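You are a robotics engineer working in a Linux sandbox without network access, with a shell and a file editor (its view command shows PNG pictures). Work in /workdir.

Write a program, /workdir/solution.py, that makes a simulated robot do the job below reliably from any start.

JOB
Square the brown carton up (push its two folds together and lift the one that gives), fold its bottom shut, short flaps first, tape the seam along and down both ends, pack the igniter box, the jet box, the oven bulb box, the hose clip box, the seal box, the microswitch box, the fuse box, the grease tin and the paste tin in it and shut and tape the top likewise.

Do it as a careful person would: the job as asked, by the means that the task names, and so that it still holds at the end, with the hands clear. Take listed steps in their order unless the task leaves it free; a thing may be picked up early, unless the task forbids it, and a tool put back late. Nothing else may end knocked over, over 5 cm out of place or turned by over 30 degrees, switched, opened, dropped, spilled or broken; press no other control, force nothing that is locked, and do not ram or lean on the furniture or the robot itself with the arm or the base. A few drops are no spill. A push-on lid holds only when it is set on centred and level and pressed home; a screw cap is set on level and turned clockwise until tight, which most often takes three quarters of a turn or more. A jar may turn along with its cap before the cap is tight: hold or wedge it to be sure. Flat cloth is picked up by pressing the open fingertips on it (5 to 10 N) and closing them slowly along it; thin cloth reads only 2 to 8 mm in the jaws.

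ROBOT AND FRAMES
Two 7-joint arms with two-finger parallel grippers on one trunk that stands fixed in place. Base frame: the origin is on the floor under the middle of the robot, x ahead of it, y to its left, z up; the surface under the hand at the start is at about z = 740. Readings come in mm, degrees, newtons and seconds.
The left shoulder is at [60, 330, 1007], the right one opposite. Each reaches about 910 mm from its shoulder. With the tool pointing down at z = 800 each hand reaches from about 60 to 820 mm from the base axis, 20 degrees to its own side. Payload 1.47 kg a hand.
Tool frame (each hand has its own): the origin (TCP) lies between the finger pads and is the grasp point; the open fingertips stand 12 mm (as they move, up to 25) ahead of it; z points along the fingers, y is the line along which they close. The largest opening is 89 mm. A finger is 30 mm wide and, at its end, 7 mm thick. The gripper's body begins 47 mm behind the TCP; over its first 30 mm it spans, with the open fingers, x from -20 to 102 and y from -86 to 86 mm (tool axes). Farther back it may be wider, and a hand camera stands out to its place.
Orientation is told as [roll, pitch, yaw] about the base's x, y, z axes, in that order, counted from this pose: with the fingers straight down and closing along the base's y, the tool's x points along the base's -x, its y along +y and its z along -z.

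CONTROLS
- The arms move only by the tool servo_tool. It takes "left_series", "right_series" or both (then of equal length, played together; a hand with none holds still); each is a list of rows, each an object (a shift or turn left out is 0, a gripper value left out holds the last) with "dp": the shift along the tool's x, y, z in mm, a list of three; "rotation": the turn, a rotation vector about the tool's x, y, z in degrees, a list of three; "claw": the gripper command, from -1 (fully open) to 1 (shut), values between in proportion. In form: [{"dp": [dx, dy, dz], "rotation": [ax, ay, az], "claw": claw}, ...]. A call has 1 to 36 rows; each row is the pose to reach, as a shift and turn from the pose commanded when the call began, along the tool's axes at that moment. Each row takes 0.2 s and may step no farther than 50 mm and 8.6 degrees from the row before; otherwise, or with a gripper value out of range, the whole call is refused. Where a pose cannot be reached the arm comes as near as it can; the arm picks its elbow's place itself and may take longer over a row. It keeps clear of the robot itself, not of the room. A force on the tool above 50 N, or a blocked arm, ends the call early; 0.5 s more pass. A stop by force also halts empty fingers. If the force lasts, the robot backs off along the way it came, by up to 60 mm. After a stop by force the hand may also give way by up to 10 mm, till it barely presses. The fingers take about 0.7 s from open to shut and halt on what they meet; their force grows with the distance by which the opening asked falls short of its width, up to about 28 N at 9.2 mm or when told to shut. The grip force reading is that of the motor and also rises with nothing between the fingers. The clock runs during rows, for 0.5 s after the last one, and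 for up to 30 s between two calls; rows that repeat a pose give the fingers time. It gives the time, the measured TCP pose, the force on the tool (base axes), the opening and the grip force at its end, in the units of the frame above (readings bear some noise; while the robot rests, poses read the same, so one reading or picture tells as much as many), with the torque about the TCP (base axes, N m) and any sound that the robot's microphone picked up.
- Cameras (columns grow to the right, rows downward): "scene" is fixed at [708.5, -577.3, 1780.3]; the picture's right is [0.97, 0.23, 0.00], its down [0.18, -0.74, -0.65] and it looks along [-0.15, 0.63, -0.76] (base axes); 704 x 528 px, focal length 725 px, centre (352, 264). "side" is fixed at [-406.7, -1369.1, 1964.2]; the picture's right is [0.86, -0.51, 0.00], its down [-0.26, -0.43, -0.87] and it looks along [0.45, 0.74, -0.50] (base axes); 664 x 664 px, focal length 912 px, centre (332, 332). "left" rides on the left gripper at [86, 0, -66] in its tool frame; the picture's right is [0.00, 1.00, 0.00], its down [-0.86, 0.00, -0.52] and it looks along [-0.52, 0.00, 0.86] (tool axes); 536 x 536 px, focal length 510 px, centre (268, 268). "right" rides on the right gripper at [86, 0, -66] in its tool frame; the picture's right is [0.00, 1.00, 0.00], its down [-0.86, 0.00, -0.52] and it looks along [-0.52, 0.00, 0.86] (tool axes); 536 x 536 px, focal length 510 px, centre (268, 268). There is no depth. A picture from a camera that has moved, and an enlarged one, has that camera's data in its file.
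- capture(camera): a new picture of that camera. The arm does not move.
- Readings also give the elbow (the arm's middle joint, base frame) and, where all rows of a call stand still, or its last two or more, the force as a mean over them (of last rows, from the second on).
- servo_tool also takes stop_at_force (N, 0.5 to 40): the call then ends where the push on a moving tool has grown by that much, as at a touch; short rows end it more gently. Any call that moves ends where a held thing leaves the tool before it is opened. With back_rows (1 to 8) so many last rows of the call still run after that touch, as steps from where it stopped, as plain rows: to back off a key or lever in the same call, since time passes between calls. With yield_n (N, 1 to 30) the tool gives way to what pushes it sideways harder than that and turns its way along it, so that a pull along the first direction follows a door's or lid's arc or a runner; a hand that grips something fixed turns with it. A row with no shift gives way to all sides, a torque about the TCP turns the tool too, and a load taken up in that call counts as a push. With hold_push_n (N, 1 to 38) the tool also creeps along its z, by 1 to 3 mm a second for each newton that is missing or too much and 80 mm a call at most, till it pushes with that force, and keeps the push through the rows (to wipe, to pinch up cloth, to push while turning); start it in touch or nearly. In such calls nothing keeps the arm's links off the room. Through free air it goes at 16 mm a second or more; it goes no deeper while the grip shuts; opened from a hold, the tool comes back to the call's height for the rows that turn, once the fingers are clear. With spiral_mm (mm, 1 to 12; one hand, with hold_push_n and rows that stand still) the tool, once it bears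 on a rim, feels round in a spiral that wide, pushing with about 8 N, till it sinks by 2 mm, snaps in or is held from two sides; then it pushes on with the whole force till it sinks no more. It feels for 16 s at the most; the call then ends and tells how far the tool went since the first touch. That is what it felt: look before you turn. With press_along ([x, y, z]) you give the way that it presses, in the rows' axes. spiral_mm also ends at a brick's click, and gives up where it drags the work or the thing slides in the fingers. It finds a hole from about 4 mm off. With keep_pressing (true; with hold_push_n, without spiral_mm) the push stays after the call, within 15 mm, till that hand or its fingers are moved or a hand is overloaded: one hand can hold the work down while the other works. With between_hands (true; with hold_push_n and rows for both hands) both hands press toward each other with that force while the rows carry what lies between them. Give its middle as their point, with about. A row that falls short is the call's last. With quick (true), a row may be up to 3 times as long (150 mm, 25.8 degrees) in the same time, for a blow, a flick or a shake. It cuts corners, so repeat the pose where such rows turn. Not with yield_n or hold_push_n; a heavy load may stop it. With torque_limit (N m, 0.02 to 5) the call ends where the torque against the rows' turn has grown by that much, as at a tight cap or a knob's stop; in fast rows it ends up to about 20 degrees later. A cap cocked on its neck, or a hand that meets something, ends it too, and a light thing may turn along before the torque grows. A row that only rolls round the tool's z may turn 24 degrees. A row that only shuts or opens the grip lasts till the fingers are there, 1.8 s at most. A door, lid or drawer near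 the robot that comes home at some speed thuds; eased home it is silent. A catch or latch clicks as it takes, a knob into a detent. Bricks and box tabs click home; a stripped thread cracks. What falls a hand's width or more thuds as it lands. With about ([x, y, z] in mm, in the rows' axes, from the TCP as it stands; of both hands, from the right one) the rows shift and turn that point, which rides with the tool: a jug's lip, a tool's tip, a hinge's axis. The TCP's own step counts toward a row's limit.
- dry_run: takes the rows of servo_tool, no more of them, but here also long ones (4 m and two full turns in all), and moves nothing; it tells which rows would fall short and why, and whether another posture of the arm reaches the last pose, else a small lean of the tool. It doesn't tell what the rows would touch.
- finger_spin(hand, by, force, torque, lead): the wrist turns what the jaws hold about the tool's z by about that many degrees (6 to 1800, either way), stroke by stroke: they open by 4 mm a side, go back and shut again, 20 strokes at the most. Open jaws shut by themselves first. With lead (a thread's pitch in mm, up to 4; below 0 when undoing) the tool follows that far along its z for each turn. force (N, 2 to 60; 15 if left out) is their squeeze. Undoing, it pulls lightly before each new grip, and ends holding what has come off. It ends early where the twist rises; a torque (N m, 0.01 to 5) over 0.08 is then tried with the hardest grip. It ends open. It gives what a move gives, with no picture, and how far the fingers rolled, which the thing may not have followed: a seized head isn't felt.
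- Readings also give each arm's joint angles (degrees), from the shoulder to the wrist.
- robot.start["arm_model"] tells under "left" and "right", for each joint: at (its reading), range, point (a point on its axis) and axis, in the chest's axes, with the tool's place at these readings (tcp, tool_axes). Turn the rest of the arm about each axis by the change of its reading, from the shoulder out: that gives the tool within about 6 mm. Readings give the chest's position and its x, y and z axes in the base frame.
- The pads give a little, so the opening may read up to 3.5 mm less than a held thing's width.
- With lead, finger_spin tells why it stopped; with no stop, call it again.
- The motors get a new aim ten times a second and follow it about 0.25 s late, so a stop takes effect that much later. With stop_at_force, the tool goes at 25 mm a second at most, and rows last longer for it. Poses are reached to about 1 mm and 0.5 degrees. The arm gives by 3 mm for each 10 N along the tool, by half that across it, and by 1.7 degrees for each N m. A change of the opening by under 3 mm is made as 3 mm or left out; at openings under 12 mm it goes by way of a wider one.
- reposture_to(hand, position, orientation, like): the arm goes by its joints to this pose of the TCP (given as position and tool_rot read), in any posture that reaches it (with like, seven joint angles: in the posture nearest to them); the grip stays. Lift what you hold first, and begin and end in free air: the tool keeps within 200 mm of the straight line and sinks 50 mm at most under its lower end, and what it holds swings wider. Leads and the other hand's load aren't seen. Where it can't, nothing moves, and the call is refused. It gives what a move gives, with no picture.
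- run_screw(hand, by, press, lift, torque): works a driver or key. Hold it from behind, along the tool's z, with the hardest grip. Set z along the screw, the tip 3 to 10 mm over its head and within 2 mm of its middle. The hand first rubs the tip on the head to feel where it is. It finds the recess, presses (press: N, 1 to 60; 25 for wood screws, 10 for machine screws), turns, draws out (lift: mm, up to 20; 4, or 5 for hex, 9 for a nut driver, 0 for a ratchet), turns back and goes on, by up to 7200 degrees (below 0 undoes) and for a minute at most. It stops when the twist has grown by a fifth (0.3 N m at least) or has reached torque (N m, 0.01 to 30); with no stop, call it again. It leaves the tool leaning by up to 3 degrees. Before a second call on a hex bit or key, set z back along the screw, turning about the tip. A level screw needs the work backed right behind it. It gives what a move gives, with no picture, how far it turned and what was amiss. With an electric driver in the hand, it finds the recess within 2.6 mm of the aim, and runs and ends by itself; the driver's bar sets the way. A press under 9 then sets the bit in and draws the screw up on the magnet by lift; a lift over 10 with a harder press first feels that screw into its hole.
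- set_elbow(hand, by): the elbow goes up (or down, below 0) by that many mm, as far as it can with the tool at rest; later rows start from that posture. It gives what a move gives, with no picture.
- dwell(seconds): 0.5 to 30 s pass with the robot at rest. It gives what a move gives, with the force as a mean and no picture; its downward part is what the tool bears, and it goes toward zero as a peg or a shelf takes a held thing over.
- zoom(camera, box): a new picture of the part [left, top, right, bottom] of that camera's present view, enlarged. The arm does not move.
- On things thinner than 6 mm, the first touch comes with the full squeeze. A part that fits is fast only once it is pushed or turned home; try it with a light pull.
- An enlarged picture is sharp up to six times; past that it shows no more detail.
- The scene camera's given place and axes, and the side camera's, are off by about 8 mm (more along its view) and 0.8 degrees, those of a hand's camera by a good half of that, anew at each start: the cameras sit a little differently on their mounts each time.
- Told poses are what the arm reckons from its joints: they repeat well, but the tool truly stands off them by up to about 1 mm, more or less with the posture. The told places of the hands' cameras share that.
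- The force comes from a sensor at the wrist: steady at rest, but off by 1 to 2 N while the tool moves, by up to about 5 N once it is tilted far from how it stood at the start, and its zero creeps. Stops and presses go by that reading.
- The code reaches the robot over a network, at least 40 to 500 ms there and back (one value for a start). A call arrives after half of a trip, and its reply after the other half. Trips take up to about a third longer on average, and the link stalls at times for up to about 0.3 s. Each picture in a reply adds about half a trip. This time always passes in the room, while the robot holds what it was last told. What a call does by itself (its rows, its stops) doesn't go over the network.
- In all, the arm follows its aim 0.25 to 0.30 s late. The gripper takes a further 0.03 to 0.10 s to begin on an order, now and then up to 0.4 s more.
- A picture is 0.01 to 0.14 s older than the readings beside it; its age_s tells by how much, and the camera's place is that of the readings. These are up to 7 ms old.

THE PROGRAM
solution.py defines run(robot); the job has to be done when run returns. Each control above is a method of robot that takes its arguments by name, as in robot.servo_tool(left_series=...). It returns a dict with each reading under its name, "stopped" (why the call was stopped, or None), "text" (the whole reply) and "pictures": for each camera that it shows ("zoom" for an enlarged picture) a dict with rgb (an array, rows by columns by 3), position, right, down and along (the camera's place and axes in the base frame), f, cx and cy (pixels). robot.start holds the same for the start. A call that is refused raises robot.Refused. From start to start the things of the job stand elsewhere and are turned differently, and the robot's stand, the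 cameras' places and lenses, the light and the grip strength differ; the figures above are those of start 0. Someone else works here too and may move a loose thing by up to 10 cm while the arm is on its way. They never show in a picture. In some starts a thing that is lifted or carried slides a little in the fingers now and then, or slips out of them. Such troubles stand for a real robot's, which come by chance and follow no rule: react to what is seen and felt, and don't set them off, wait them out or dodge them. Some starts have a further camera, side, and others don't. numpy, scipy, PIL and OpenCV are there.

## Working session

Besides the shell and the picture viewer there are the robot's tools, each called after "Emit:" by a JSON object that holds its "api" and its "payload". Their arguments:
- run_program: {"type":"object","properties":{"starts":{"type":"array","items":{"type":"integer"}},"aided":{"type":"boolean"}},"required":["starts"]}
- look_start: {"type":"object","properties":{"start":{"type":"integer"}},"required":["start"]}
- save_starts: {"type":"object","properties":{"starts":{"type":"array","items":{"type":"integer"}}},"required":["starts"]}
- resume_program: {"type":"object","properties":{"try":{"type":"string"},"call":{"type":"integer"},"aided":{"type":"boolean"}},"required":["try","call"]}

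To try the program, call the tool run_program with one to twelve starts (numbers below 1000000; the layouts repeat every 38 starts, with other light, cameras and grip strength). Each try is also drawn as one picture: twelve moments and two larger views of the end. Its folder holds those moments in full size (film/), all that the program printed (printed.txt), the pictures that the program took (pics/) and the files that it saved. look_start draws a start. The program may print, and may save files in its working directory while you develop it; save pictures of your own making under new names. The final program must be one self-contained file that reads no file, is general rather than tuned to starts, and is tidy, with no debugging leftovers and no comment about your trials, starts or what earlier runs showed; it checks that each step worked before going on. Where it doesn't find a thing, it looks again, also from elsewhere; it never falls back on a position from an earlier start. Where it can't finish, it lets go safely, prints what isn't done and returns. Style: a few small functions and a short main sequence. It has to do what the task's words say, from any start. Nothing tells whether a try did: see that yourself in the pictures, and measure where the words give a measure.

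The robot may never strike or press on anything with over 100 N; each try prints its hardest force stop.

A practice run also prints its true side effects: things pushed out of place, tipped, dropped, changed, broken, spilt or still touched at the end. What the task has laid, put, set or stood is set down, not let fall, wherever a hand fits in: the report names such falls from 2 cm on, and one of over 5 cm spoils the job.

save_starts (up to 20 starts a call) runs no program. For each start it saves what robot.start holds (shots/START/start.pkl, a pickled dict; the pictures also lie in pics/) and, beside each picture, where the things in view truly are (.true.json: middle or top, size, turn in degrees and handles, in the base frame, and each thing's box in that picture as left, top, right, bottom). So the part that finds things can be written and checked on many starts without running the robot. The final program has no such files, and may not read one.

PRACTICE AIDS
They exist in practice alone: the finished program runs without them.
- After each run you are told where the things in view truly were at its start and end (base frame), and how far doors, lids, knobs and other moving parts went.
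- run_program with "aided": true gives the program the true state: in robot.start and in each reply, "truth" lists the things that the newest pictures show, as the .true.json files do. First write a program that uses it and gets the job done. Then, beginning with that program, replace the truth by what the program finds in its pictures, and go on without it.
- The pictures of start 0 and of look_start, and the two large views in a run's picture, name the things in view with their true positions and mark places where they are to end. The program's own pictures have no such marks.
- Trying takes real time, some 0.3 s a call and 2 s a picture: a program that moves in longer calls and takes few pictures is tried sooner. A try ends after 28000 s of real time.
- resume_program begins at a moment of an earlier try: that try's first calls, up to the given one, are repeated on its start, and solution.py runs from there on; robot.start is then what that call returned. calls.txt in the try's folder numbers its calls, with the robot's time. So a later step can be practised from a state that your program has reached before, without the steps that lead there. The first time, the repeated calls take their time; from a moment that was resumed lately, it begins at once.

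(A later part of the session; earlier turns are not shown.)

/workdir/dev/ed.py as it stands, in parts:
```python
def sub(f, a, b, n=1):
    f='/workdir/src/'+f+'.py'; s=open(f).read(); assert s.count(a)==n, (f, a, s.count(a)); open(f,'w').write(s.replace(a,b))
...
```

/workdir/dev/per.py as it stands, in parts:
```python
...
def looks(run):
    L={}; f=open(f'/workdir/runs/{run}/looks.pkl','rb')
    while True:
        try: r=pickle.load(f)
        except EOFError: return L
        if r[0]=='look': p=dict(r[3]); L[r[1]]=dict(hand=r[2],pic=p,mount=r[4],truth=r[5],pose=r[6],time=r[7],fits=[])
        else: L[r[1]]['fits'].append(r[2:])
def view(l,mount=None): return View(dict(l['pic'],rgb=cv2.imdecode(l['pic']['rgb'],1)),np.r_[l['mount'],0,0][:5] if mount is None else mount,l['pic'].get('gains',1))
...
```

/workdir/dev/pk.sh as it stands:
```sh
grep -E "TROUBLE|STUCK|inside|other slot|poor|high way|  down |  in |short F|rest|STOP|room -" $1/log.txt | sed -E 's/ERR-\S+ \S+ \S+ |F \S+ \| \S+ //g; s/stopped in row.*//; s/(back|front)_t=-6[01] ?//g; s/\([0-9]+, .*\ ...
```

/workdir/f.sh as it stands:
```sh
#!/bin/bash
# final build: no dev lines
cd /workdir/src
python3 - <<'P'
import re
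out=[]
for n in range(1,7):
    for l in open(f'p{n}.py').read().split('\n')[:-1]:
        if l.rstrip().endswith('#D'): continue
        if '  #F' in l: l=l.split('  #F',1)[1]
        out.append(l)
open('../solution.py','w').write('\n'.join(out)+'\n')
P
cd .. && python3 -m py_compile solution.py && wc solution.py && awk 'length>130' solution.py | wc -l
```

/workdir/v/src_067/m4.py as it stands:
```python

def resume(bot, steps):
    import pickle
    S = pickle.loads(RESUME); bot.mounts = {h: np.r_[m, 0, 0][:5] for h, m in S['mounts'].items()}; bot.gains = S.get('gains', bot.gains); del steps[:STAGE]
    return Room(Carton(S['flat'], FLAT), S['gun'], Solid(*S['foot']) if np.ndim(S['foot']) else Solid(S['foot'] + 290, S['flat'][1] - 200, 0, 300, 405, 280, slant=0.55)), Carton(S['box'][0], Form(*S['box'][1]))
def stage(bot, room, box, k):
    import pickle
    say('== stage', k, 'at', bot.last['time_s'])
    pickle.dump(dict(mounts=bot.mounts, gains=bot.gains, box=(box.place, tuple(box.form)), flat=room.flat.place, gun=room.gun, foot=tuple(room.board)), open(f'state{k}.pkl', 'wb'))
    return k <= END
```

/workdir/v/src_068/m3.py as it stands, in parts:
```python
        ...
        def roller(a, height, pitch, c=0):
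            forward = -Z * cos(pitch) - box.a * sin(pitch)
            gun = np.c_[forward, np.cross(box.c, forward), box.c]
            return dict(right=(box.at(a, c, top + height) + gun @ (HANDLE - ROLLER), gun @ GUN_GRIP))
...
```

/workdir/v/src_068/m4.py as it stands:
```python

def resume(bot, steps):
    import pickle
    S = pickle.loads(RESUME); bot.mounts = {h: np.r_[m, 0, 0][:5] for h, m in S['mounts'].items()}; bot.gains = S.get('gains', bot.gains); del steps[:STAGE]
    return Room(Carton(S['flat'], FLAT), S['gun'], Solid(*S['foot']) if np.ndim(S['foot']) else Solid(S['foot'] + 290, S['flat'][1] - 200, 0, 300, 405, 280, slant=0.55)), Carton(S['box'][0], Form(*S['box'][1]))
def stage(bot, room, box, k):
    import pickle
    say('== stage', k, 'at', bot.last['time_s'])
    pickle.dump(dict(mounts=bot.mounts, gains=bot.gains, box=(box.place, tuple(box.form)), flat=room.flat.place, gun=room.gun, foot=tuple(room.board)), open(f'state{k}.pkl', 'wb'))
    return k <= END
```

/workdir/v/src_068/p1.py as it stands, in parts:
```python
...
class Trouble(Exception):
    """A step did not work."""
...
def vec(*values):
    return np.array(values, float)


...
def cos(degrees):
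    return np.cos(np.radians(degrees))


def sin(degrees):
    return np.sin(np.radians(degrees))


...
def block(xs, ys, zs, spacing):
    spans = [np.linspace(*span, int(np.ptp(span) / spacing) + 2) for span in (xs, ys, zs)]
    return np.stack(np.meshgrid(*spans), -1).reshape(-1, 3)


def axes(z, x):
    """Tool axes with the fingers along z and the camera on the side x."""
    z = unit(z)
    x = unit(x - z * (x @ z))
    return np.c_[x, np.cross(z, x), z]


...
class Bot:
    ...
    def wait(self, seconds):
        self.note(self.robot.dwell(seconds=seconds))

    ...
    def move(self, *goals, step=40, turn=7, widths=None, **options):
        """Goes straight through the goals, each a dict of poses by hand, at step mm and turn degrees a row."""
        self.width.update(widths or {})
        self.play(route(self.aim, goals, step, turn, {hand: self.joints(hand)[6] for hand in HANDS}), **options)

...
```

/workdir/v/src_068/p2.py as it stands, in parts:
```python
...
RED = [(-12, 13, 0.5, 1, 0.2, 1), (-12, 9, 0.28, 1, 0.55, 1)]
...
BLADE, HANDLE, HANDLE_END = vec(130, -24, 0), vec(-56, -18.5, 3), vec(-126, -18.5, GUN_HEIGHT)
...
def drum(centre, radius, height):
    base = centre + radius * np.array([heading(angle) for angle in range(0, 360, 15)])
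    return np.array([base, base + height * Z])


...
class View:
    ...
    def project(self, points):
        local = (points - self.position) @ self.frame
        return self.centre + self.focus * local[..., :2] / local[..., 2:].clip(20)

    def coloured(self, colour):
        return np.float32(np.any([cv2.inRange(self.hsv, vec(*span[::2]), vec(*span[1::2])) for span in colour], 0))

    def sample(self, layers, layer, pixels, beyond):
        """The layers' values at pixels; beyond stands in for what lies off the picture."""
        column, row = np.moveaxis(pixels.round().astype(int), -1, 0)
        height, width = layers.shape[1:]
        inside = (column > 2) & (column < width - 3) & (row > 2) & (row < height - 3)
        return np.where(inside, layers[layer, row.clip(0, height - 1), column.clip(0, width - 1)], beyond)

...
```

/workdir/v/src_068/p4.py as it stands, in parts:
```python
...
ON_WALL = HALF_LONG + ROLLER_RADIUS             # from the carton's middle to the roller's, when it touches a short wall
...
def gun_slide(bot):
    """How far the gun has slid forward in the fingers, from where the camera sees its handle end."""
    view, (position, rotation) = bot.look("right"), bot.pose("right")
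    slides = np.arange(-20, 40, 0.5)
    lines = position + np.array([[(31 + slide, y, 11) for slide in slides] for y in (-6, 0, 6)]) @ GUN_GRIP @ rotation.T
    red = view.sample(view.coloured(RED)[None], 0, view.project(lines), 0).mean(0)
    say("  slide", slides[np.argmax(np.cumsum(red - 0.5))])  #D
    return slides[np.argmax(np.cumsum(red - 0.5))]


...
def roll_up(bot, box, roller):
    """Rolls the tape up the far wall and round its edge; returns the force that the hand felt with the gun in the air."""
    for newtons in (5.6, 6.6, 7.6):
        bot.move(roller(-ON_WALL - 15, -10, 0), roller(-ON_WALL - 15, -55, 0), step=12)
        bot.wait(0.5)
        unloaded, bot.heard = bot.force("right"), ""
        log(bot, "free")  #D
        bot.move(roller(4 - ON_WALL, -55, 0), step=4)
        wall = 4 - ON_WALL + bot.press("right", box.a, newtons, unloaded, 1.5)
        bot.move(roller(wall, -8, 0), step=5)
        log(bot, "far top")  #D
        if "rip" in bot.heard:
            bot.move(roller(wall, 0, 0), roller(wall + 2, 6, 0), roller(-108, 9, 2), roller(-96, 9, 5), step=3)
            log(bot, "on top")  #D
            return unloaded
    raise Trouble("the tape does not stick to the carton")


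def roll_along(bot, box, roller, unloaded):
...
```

View /workdir/v/a.png

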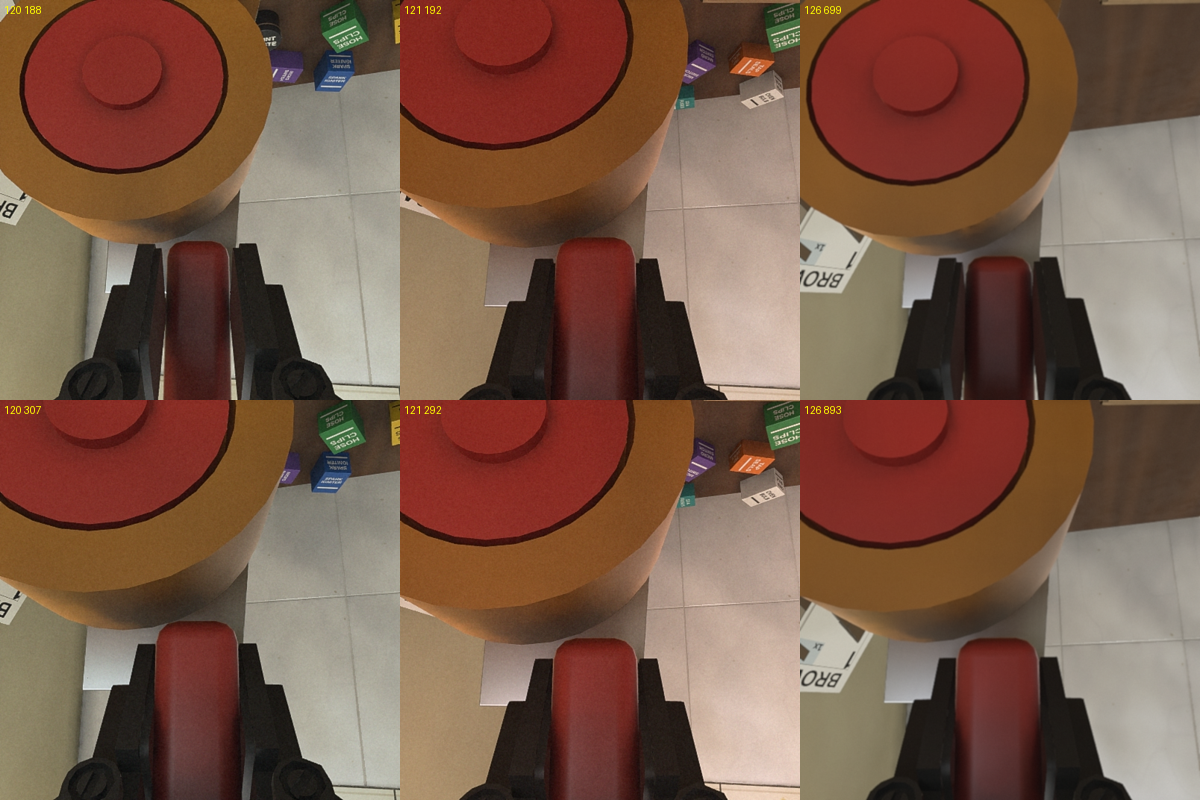

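```bash
cd /workdir && head -c 1300 dev/per.py; grep -n "looks" src/dbg.py src/m4.py src/p1.py | cut -c1-260
```

```text
import sys, json, time; sys.path.insert(0,'/workdir/dev')
import tools
exec(open('/workdir/src/p1.py').read()+open('/workdir/src/p2.py').read())
np.set_printoptions(precision=1,suppress=True,linewidth=200)
def draw(view, fits, crop=None, k=2):
    im=cv2.resize(view.raw[:,:,::-1],None,fx=k,fy=k,interpolation=cv2.INTER_CUBIC)
    for shape,place in fits:
        r=max(np.linalg.norm(p[..., :2], axis=-1).max() for p in shape)
        for u,v in (view.project(put(view.trace(shape,place,r/25)[0],place))+0.5)*k-0.5: cv2.circle(im,(int(round(u)),int(round(v))),1,(0,255,0),-1)
    return im
def things(f): return {t['name']:t for t in json.load(open(f[:-4]+'.true.json'))['things']}
import pickle
def looks(run):
    L={}; f=open(f'/workdir/runs/{run}/looks.pkl','rb')
    while True:
        try: r=pickle.load(f)
        except EOFError: return L
        if r[0]=='look': p=dict(r[3]); L[r[1]]=dict(hand=r[2],pic=p,mount=r[4],truth=r[5],pose=r[6],time=r[7],fits=[])
        else: L[r[1]]['fits'].append(r[2:])
def view(l,mount=None): return View(dict(l['pic'],rgb=cv2.imdecode(l['pic']['rgb'],1)),np.r_[l['mount'],0,0][:5] if mount is None else mount,l['pic'].get('gains',1))
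def true_mount(L,hand='left'):
    """mount from items at their true places"""
    V=[]
    for l in L.values():
        isrc/dbg.py:35:    with open('looks.pkl', 'ab') as f: pickle.dump(('look', keep.n, hand, p, b.mounts[hand].copy(), dict(SEEN), b.pose(hand), b.last['time_s']), f)
src/dbg.py:50:    with open('looks.pkl', 'ab') as f: pickle.dump(('fit', SEEN['n'], name, form and tuple(form), match.score, match.place, t), f)
```

```bash
cd /workdir/dev && cat > g7.py <<'E'
from per import *
import glob
GUN_GRIP = axes(X * sin(46) - Z * cos(46), X)
def gun_slide(view, pose):
    position, rotation = pose
    slides = block((-10, 50), (0, 0), (-40, 6), 1)[::1]
    slides = np.unique(slides,axis=0)
    rings = [drum(vec(34.5, 9.5, 54), radius, 0)[0] - HANDLE for radius in (34.5, 39.5)]
    red = cv2.blur(view.coloured(RED), (5, 5))[None]
    inner, outer = (view.sample(red, 0, view.project(position + (ring + slides[:, None]) @ GUN_GRIP @ rotation.T), 0.5).mean(1) for ring in rings)
    return slides[np.argmax(inner - outer)], (inner-outer).max()
for d in sorted(glob.glob('../runs/06[78]_*')):
    L=looks(d[8:]); out=[]
    for n,l in L.items():
        if l['hand']=='right' and l['pic']['along'][2]>-0.62 and l['pic']['along'][1]>0.8:
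            s,sc=gun_slide(view(l),l['pose']); out.append(f"{s[0]:.0f},{s[2]:.0f}/{sc*10:.0f}")
    print(d[17:],' '.join(out))
E
OMP_NUM_THREADS=1 python3 g7.py
```

```text
14 2,-39/4 4,-40/5 3,-40/4 2,-39/4
2 3,-40/4 3,-40/5 3,-40/4 3,-40/5
20 4,-40/5 4,-39/5 4,-40/5 4,-38/5
23 11,-39/5 10,-39/5 -0,-35/5 -0,-35/5
27 3,-33/4 5,-38/5 6,-40/5 6,-38/5
28 1,-33/5 1,-34/5 2,-35/5 1,-33/5
30 4,-40/5 2,-37/5 3,-38/5 9,-39/5
4 5,-40/5 4,-38/5 6,-40/5 4,-38/5
114 4,-39/4 4,-40/4 1,-40/4 1,-40/4 5,-40/4 4,-38/4
115 6,-39/3 5,-37/3 30,-31/1 31,-31/1 5,-38/3 7,-40/4
117 1,-37/4 -1,-35/4 1,-36/4 -0,-35/4
119 2,-36/4 5,-40/4 3,-37/4 4,-40/4
120 -10,-36/3 -0,-40/3 4,-40/4 4,-40/4 5,-40/4 11,-40/4
121 2,-40/4 2,-39/4 2,-39/4 2,-39/4 2,-38/4 2,-39/4
122 23,-12/1 22,-9/1 6,-39/5 8,-36/5 5,-38/5 4,-37/6
123 4,-40/5 3,-40/5 4,-40/5 4,-40/5
124 3,-37/4 15,-40/4 3,-38/4 3,-36/4
125 5,-37/3 7,-40/3 4,-36/3 7,-40/3
126 4,-40/5 3,-40/5 -7,-40/3 -6,-33/3 -10,-13/1 -10,-14/1 4,-40/4 4,-40/5
127 6,-40/5 9,-39/5 5,-40/5 3,-38/5
```

```bash
cd /workdir/dev && sed -i 's/vec(34.5, 9.5, 54), radius, 0)\[0\] - HANDLE for radius in (34.5, 39.5)/vec(34.5, 9.5, 54 - GUN_HEIGHT), radius, 0)[0] - HANDLE for radius in (35, 39)/; s/(-10, 50), (0, 0), (-40, 6), 1)\[::1\]/(-15, 50), (-6, 6), (-60, 15), 1.5)/' g7.py && sed -i 's/{s\[0\]:.0f},{s\[2\]:.0f}/{s[0]:.0f},{s[1]:.0f},{s[2]:.0f}/' g7.py && OMP_NUM_THREADS=1 python3 g7.py
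```

```text
14 4,1,-14/4 4,1,-13/5 6,1,-16/4 6,1,-16/5
2 6,1,-14/4 6,1,-14/4 4,-1,-13/4 4,1,-13/4
20 4,-1,-11/5 6,1,-17/5 6,-1,-14/5 4,-1,-9/5
23 10,-1,-7/5 10,-1,-9/5 1,-1,-7/5 1,-1,-7/5
27 6,-2,-10/5 4,-1,-9/5 4,-2,-9/5 7,1,-17/5
28 1,-1,-3/5 1,-1,-3/5 1,-1,-3/5 1,-1,-4/5
30 6,-1,-13/5 6,-1,-11/5 6,-1,-13/5 10,1,-11/5
4 6,-1,-11/5 6,1,-10/5 6,-1,-10/5 6,1,-11/5
114 7,2,-17/4 9,1,-19/4 6,-1,-17/4 4,-1,-16/4 6,1,-11/4 9,2,-19/4
115 22,6,-39/4 9,-1,-14/4 -15,-3,-10/1 -15,-3,-9/1 10,1,-17/4 9,-1,-13/4
117 9,1,-22/4 7,1,-20/4 12,5,-29/4 6,1,-16/4
119 16,6,-36/4 15,6,-36/4 7,-1,-14/4 10,-1,-22/4
120 1,-1,-39/9 7,1,-28/6 9,2,-20/4 9,2,-20/4 10,2,-22/4 15,1,-17/4
121 6,-1,-16/5 9,2,-26/5 10,3,-28/4 10,3,-28/4 3,1,-10/4 10,3,-28/4
122 -15,-6,-32/2 -15,-5,-31/2 3,-1,-7/5 9,-1,-7/5 4,-1,-7/5 4,-1,-7/5
123 4,-1,-11/5 4,-1,-11/5 6,-1,-13/5 6,-1,-13/5
124 12,2,-25/4 13,-1,-11/4 12,2,-25/4 7,-1,-13/4
125 9,1,-13/3 7,1,-14/4 9,1,-14/3 7,1,-13/3
126 1,1,-7/4 7,3,-22/5 -3,-1,-28/8 -0,1,-28/8 -15,-3,2/1 -15,-2,2/1 9,3,-25/4 4,-1,-10/4
127 6,-1,-13/5 9,-1,-9/5 4,-1,-10/5 6,1,-14/5
```

```bash
cd /workdir/dev && cat > g8.py <<'E'
from per import *
ims=[]
for d,ks in (('068_start115',(2,3)),('068_start122',(0,1)),('068_start126',(4,5))):
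    L=[l for l in looks(d).values() if l['hand']=='right' and l['pic']['along'][2]>-0.62 and l['pic']['along'][1]>0.8]
    ims.append(np.vstack([cv2.resize(cv2.imdecode(L[k]['pic']['rgb'],1)[:,:,::-1],(330,330)) for k in ks])); print([round(L[k]['time']) for k in ks])
cv2.imwrite('../v/a.png',np.hstack(ims))
E
python3 g8.py; cd ..; for s in 115 122 126; do grep -m1 -A9 "TROUBLE the tape gun has slid" runs/068_start$s/log.txt | sed -E 's/ERR-l\S+ \S+ \S+//; s/(back|front|left)_[bt]=\S+//g; s/ +/ /g' | cut -c1-130; echo; done
```

```text
[2178, 2190]
[331, 340]
[1450, 1460]
#2178 TROUBLE the tape gun has slid in the fingers F -3,2,16 | -0,-2,10 ERR-r[0, 0, 11]/1 (560, 51, 792, -15, 90)
#2181 STOP F 1,0,2 | -0,-1,-4 ERR-r[-6, -22, 22]/0 (559, 51, 792, -15, 90) stopped in row 5 (left hand): the held thing left the t
 slide 39.5
 see 116 fallen gun 0.84 err 39.3 12.5 -0.8
 see 117 fallen gun 1.12 err 39.8 12.5 -0.9
#2278 gun 22.1 27.5 F 0,0,0 | -1,-2,1 (554, 59, 792, -19, 90)
#2280 hang [ 474. -295. 789.] 21.8 None yaw None tilt None F 0,0,0 | -0,-1,-3 (554, 59, 792, -19, 90)
#2281 hang [ 466. -295. 790.] 21.8 None yaw None tilt None F 0,0,0 | -0,-1,-2 (554, 59, 792, -19, 90)
#2282 hang [ 458. -295. 789.] 21.8 None yaw None tilt None F 0,0,0 | 0,-1,-2 (554, 59, 792, -19, 90)
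#2283 hang [ 448. -296. 789.] 21.8 None yaw None tilt None F 0,0,-0 | -0,-1,-3 (554, 59, 792, -19, 90)

#331 TROUBLE the tape gun has slid in the fingers F -3,0,16 | -0,-1,-4 (598, 103, 866, 164, 90)
#333 STOP F 1,-1,-0 | -1,-0,-4 (589, 106, 873, 165, 90) stopped in row 5 (left hand): the held thing left the tool; the commanded 
 slide 39.5
#367 TROUBLE the tape gun has slid in the fingers F -0,0,-0 | -1,0,-1 (588, 107, 866, 164, 90)
 see 23 carton ((90, 90), (0, 0)) 0.95 err 0.8 -2.2 0.1
 see 23 carton ((90, 46), (0, 0)) 1.04 err 0.3 -1.3 0.5
 see 24 tape gun 1.09 err 2.1 1.9 -0.3
 see 25 tape gun 1.02 err 2.5 3.5 -1.4
#407 gun 22.0 20.6 F -0,-0,-1 | -0,0,2 (588, 107, 866, 164, 90)
#425 held F -3,1,15 | 0,0,-5 (588, 107, 866, 164, 90)

#1450 TROUBLE the tape gun has slid in the fingers F -2,1,16 | -0,0,7 ERR-r[0, 1, 8]/1 (545, 100, 792, -16, 90) heard: thud
#1452 STOP F -1,-0,2 | 1,-0,-1 ERR-r[-5, -19, 22]/0 (541, 101, 792, -16, 90) stopped in row 3 (left hand): the held thing left the
 slide 39.5
 see 72 fallen gun 0.81 [ 743. -235. -7.]
 see 73 fallen gun 1.10 [ 742. -237. -7.]
#1540 gun 21.6 24.0 F -0,-0,0 | -1,-1,0 (540, 101, 792, -16, 90)
#1541 hang [ 579. -245. 788.] 21.6 None yaw None tilt None F -0,0,0 | -0,0,-4 (540, 101, 792, -16, 90)
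#1542 hang [ 570. -242. 789.] 21.6 None yaw None tilt None F -0,0,0 | 0,0,-2 (540, 101, 792, -16, 90)
#1543 hang [ 559. -241. 789.] 21.6 None yaw None tilt None F -1,0,0 | -0,0,-3 (540, 101, 792, -16, 90)
#1544 hang [ 549. -239. 789.] 21.6 None yaw None tilt None F -1,0,0 | -0,0,-3 (540, 101, 792, -16, 90)
```

View /workdir/v/a.png

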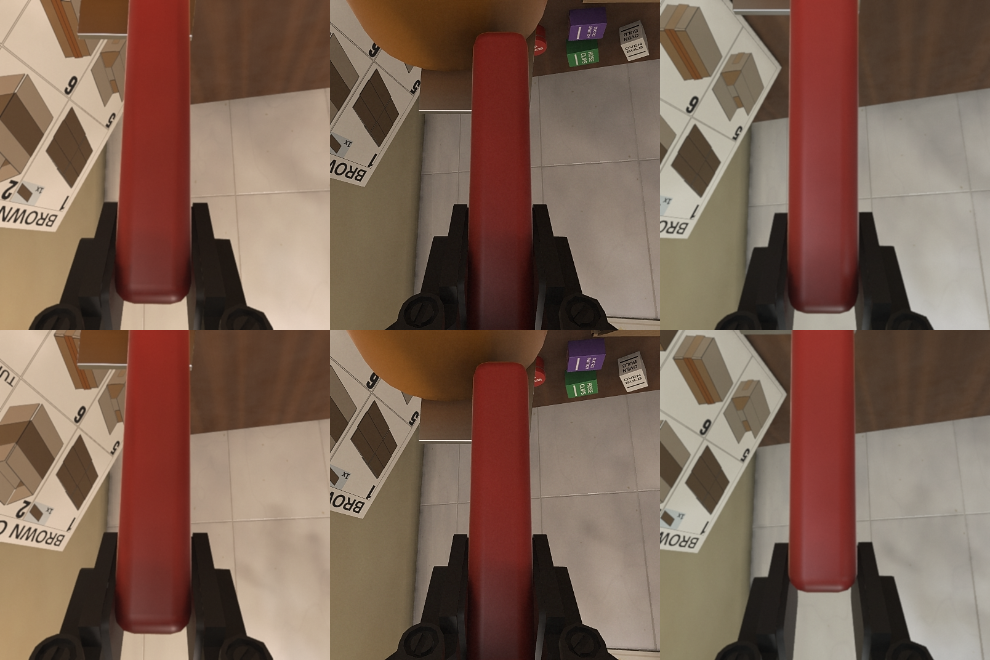

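```bash
cd /workdir/dev && python3 - <<'E'
from ed import *
sub('p4','''        bot.move(roller(-ON_WALL - 15, -10, 0), roller(-ON_WALL - 15, -55, 0), step=12)
        bot.wait(0.5)
''','''        bot.move(roller(-ON_WALL - 15, -55, 0), step=12)
        bot.wait(0.5)
''')
sub('p4','''            return unloaded
    raise Trouble("the tape does not stick to the carton")
''','''            return unloaded
        bot.move(roller(-ON_WALL - 15, -10, 0), step=12)
    raise Trouble("the tape does not stick to the carton")
''')
sub('p4','''    return slides[np.argmax(np.cumsum(red - 0.5))]
''','''    return max(0, slides[np.argmax(np.cumsum(red - 0.5))])
''')
E
cd .. && grep -n "def inside" -A9 src/dbg.py | cut -c1-220; for d in runs/068_*; do echo -n "${d:14} n=$(grep -c '^  in ' $d/log.txt); "; done; echo; grep "^  in " runs/068_start120/log.txt | tr '\n' ';' ; echo; python3 dev/sum.py 068 114 117 119 123 124 125 127 | sed 's/the held thing left the tool[^|]*/slip /g; s/stopped in row [0-9]* //g; s/[0-9]:#[0-9]* STOP[^|]*| //g' | grep -v "^packing\|^tape\|^last\|^laying" | cut -c1-900
```

```text
56:def inside(box):
57-    for k, t in SEEN.items():
58-        if k in ITEMS: d = vec(*t['centre']) - box.at(0, 0, 0); say('  in', k, np.round([d @ box.a, d @ box.c, d[2] - ITEMS[k].size[2] / 2]), ITEMS[k].slot, t.get('tilt'))
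59-
60-def drop(bot, stations):
61-    """dev: opens the fingers on the way, where the hand first comes within DROPS[0] of the goal"""
62-    drop.n = getattr(drop, 'n', 0) + 1
63-    if drop.n not in DROPS: return
64-    path = route(bot.aim, stations[:-1], 22, 7, {h: bot.joints(h)[6] for h in HANDS})['left']; box = drop.box
65-    k = next((i for i, (p, r) in enumerate(path) if (p - box.at(0, 0, 0)) @ box.c > DROPS[drop.n]), len(path) - 1)
114 n=9; 115 n=9; 117 n=9; 119 n=9; 120 n=9; 121 n=9; 122 n=9; 123 n=9; 124 n=9; 125 n=9; 126 n=9; 127 n=9; 
  in igniter box [ 28. -45.   6.] (23, -46) 6;  in jet box [-48.  50.   7.] (-48, 48) 0;  in oven bulb box [24. 49.  6.] (25, 48) 5;  in hose clip box [33.  3.  7.] (30, 2) 8;  in seal box [-49. -43.   7.] (-52, -46) 0;  in microswitch box [-42.   3.   7.] (-45, 2) 2;  in fuse box [10. 47. 39.] (10, 47) 5;  in grease tin [-6. -0. 37.] (-7, -1) 1;  in paste tin [ 10. -46.  41.] (10, -47) 6;
===== 068_start114
2:grip 21.2 | 2:LEN 62 | 2:LEN 62 | 4:#610 TROUBLE (left hand): slip | 4:#798   down 5 47.2 front_t=-60 (526, 150 | 4:#869 TROUBLE (left hand): slip | 5:rest right_t=83 left_t=83 | 6:#1305 cut 46   -1, 10]/1 (565, 147 | 6:LEN 10 | 6:LEN 89 | 6:LEN 89
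===== 068_start117
0:see 13 carton ((0, 0), (0, 0)) 0.65 err 0.1 39.0 -1.9 | 0:see 14 carton ((0, 0), (0, 0)) 1.07 err 4.3 35.4 -0.8 | 0:see 15 carton ((0, 0), (0, 0)) 1.06 err 0.4 -1.0 -2.2 | 2:grip 28.2 | 2:LEN 61 | 2:LEN 68 | 5:rest left_t=81 right_t=84 | 6:refused right | 6:refused right | 6:LEN 89 | 6:LEN 89
===== 068_start119
2:grip 27.9 | 2:LEN 67 | 2:LEN 56 | 4:#892 TROUBLE (left hand): slip | 5:rest left_t=78 right_t=83 | 6:refused right | 6:LEN 89 | 6:LEN 89
===== 068_start123
2:grip 28.2 | 2:LEN 64 | 2:LEN 57 | 3:see 26 carton ((90, 90), (0, 0)) 1.01 err -3.4 -6.2 -0.8 | 3:see 27 carton ((0, 0), (90, 90)) 1.08 err 2.4 -2.8 2.4 | 5:rest left_t=84 right_t=85 | 6:LEN 89 | 6:LEN 89
===== 068_start124
2:grip 27.8 | 2:#292 TROUBLE (right hand): slip | 2:see 21 fallen gun  0.84 [596. -92.  24.] | 2:grip 27.7 | 2:#380 TROUBLE (right hand): slip | 2:grip 28.3 | 2:LEN 65 | 2:LEN 57 | 4:#828 TROUBLE (left hand): slip | 5:rest right_t=84 left_t=82 | 6:refused right | 6:refused right | 6:LEN 89 | 6:LEN 89
===== 068_start125
1:see 17 carton ((90, 46), (0, 0)) 1.04 err 4.8 -1.8 2.4 | 2:grip 27.0 | 2:see 23 carton ((90, 90), (0, 0)) 1.10 err 4.6 -2.9 2.3 | 2:LEN 70 | 2:LEN 51 | 3:see 26 carton ((90, 90), (0, 0)) 1.03 err 1.4 -5.6 0.2 | 3:see 27 carton ((0, 0), (90, 90)) 1.07 err 5.6 -2.2 1.5 | 4:missed | 4:#621 TROUBLE the fingers did not close on the item [402. 262. 776.] front_t=-61 back_t=-61 (490, 47, 792, -6, 90) | 5:rest left_t=77 right_t=83 | 6:refused right | 6:LEN 89 | 6:LEN 89
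===== 068_start127
2:grip 23.0 | 2:LEN 65 | 2:LEN 60 | 4:#719 TROUBLE (left hand): slip | 4:#880 TROUBLE (left hand): slip | 4:#952 TROUBLE (left hand): slip | 5:rest left_t=82 right_t=83 | 6:LEN 89 | 6:LEN 89
```

```bash
cd /workdir && awk '/== stage 6/{p=1} p' runs/068_start114/log.txt | grep -v "press\|see " | sed -E 's/ERR-l\S+ \S+ \S+//; s/\([0-9]+, [0-9]+, [0-9]+, -?[0-9]+, 90\)//; s/ +/ /g' | cut -c1-110 | head -24; cd dev; python3 - <<'E'
from per import *
L=[l for l in looks('068_start114').values() if l['time']>1310 and -0.9<l['pic']['along'][2]<-0.8 and l['pic']['position'][2]<1080]
print([round(l['time']) for l in L])
cv2.imwrite('../v/a.png',np.hstack([cv2.resize(cv2.imdecode(l['pic']['rgb'],1)[:,:,::-1],(400,400)) for l in L[:1]+L[-2:]]))
E
```

```text
== stage 6 at 1161.9
#1186 shifted F 4,8,-3 | -3,-7,-1 front_t=46 back_t=46 ERR-r[-1, -5, -3]/1 
#1222 gun 22.0 21.0 F 1,0,0 | 0,0,0 back_t=46 
#1238 held F -1,2,17 | 0,0,-4 
 slide -1.5
#1253 free F -1,2,17 | 0,0,-4 
#1261 SOUND F -1,2,17 | 5,-1,-4 ERR-r[3, -3, 48]/2 heard: snap, rip, rip
#1261 far top F -1,2,17 | 5,-1,-4 heard: snap, rip, rip
#1265 on top F -0,2,16 | 1,0,3 heard: rip
#1272 left off F 0,0,0 | 1,0,4 
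#1281 middle F 1,0,0 | 1,0,5 
#1285 near F 1,0,0 | 1,1,5 heard: rip, rip
#1293 held F -7,4,16 | 1,1,4 
#1296 over F -4,3,16 | 0,1,-4 heard: rip
#1299 round F -4,3,15 | -2,1,-4 
#1304 deep F -1,1,14 | -4,2,-4 
#1305 SOUND F -1,2,15 | -5,2,-3 ERR-r[13, -4, 13]/7 heard: snap, rip
#1305 cut 46 F -1,2,15 | -5,2,-3 heard: snap, rip
#1309 off F -1,2,14 | 0,0,-4 
#1322 SOUND F 1,0,0 | -0,1,-4 ERR-r[121, -210, 137]/19 heard: snap
 slide -1.0
LENGTHS 10 [48 48 49 49 49 49 54 76 76 76 76 76 75 75] [48 49 49 49 49]
#1388 gun 22.0 20.5 F 1,-0,0 | 0,1,0 
#1403 held F -4,3,17 | 0,0,-4 
[1361, 1528]
```

View /workdir/v/a.png

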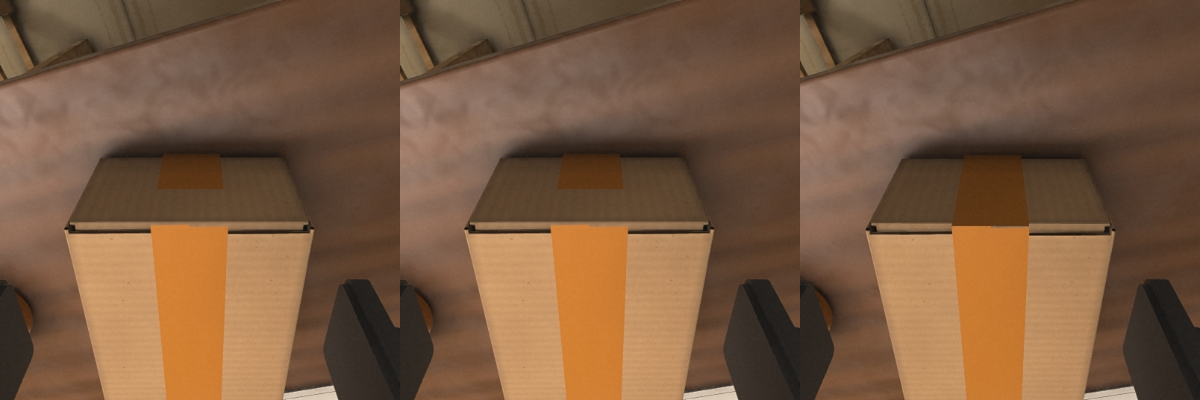

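```bash
cd /workdir && ./f.sh && grep -nE "\b(say|log|judge|keep|drop|inside|cheat|stage|resume|gunlog)\(|CHEAT|RESUME|GUNS|truth|open\(|pickle|#D|#F" solution.py; grep -n "  # \|^# " solution.py | cut -c1-170 | grep -v "# ---" | sed 's/^[0-9]*: *//' | awk -F'#' '{print "#"$2}' | tr '\n' ' ' | cut -c1-2500; python3 - <<'E'
import ast,builtins
t=ast.parse(open('/workdir/solution.py').read())
defs={n.name for n in ast.walk(t) if isinstance(n,(ast.FunctionDef,ast.ClassDef))}
stores={n.id for n in ast.walk(t) if isinstance(n,ast.Name) and isinstance(n.ctx,ast.Store)}
args={n.arg for n in ast.walk(t) if isinstance(n,ast.arg)}
imps={(a.asname or a.name) for n in ast.walk(t) if isinstance(n,(ast.Import,ast.ImportFrom)) for a in n.names}
exc={n.name for n in ast.walk(t) if isinstance(n,ast.ExceptHandler)}
loads={n.id for n in ast.walk(t) if isinstance(n,ast.Name) and isinstance(n.ctx,ast.Load)}|{n.attr for n in ast.walk(t) if isinstance(n,ast.Attribute)}
print('\nundefined',{n.id for n in ast.walk(t) if isinstance(n,ast.Name) and isinstance(n.ctx,ast.Load)}-defs-stores-args-imps-exc-set(dir(builtins)))
print('unused',(defs|stores|imps)-loads)
for f in ast.walk(t):
    if isinstance(f,ast.FunctionDef):
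        ld={n.id for n in ast.walk(f) if isinstance(n,ast.Name) and isinstance(n.ctx,ast.Load)}
        st={n.id for n in ast.walk(f) if isinstance(n,ast.Name) and isinstance(n.ctx,ast.Store)}|{a.arg for a in f.args.args}|{n.name for n in ast.walk(f) if isinstance(n,ast.ExceptHandler) and n.name}
        if st-ld-{'_','self'}: print(f.name,st-ld-{'_','self'})
print(sorted([(f.end_lineno-f.lineno+1,f.name) for f in ast.walk(t) if isinstance(f,ast.FunctionDef)])[-6:])
E
```

```text
 1538  9984 78559 solution.py
0
518:        slopes = np.gradient(np.log(self.rgb + 0.1), axis=(1, 0))
633:    view, brightness = views[-1], np.mean([np.log(view.hsv[..., 2] + 0.05) for view in views], 0)
# a hand this high passes over everything # the tool's axes at roll = pitch = yaw = 0 # from the TCP back to the wrist, and from there aside to the forearm # from the shoulder to the forearm's end, with the elbow still bent # a stop also takes the push out of a resting hand # A colour is a list of ranges of hue, saturation and brightness. # before and after the white balance # Width, length and height, the slot in the carton as a and c, and the colour. # between the creases; the card's thickness # outside # height of the shut face over the table # A form of the carton: which way it stands, and the angles of the short and long flaps above and below. # Points of the tape gun as it lies: x from the handle to the roller, z up, origin in its middle. # It may rest on its side plate, turned over, or on either edge. # A shape is a list of upright prisms, each an array of its base's and its top's corners, standing on z = 0. # a hand's camera in its tool frame # scores from which a match is trusted # a place is x, y and yaw # by the direction across them # solids in which nothing is sought # the camera is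 turned about the fingers, which it sees right already # to fold these twice does no harm # this makes room for the fingers # the carton meets the table, and the fingers slide farther down the folds # the wrists lean apart # a low flap rides on the shank # at this lean the handle rests against the palm and cannot pivot # from the carton's middle to the roller's, when it touches a short wall # An obstacle that stands on the table. It is rounded by radius, and leans away from the robot by slant mm a mm. # a lean to the side would twist the arm # the wall # beyond the table # something lies in the slot: the item goes back # the carton as it lay, the gun's place, the board # of the table # turned so that neither wrist comes near its shoulder 

undefined set()
unused {'_', '__init__'}
[(22, 'play'), (23, 'fill'), (26, 'fold_long_flaps'), (27, 'search'), (28, 'move'), (31, 'square_up')]
```

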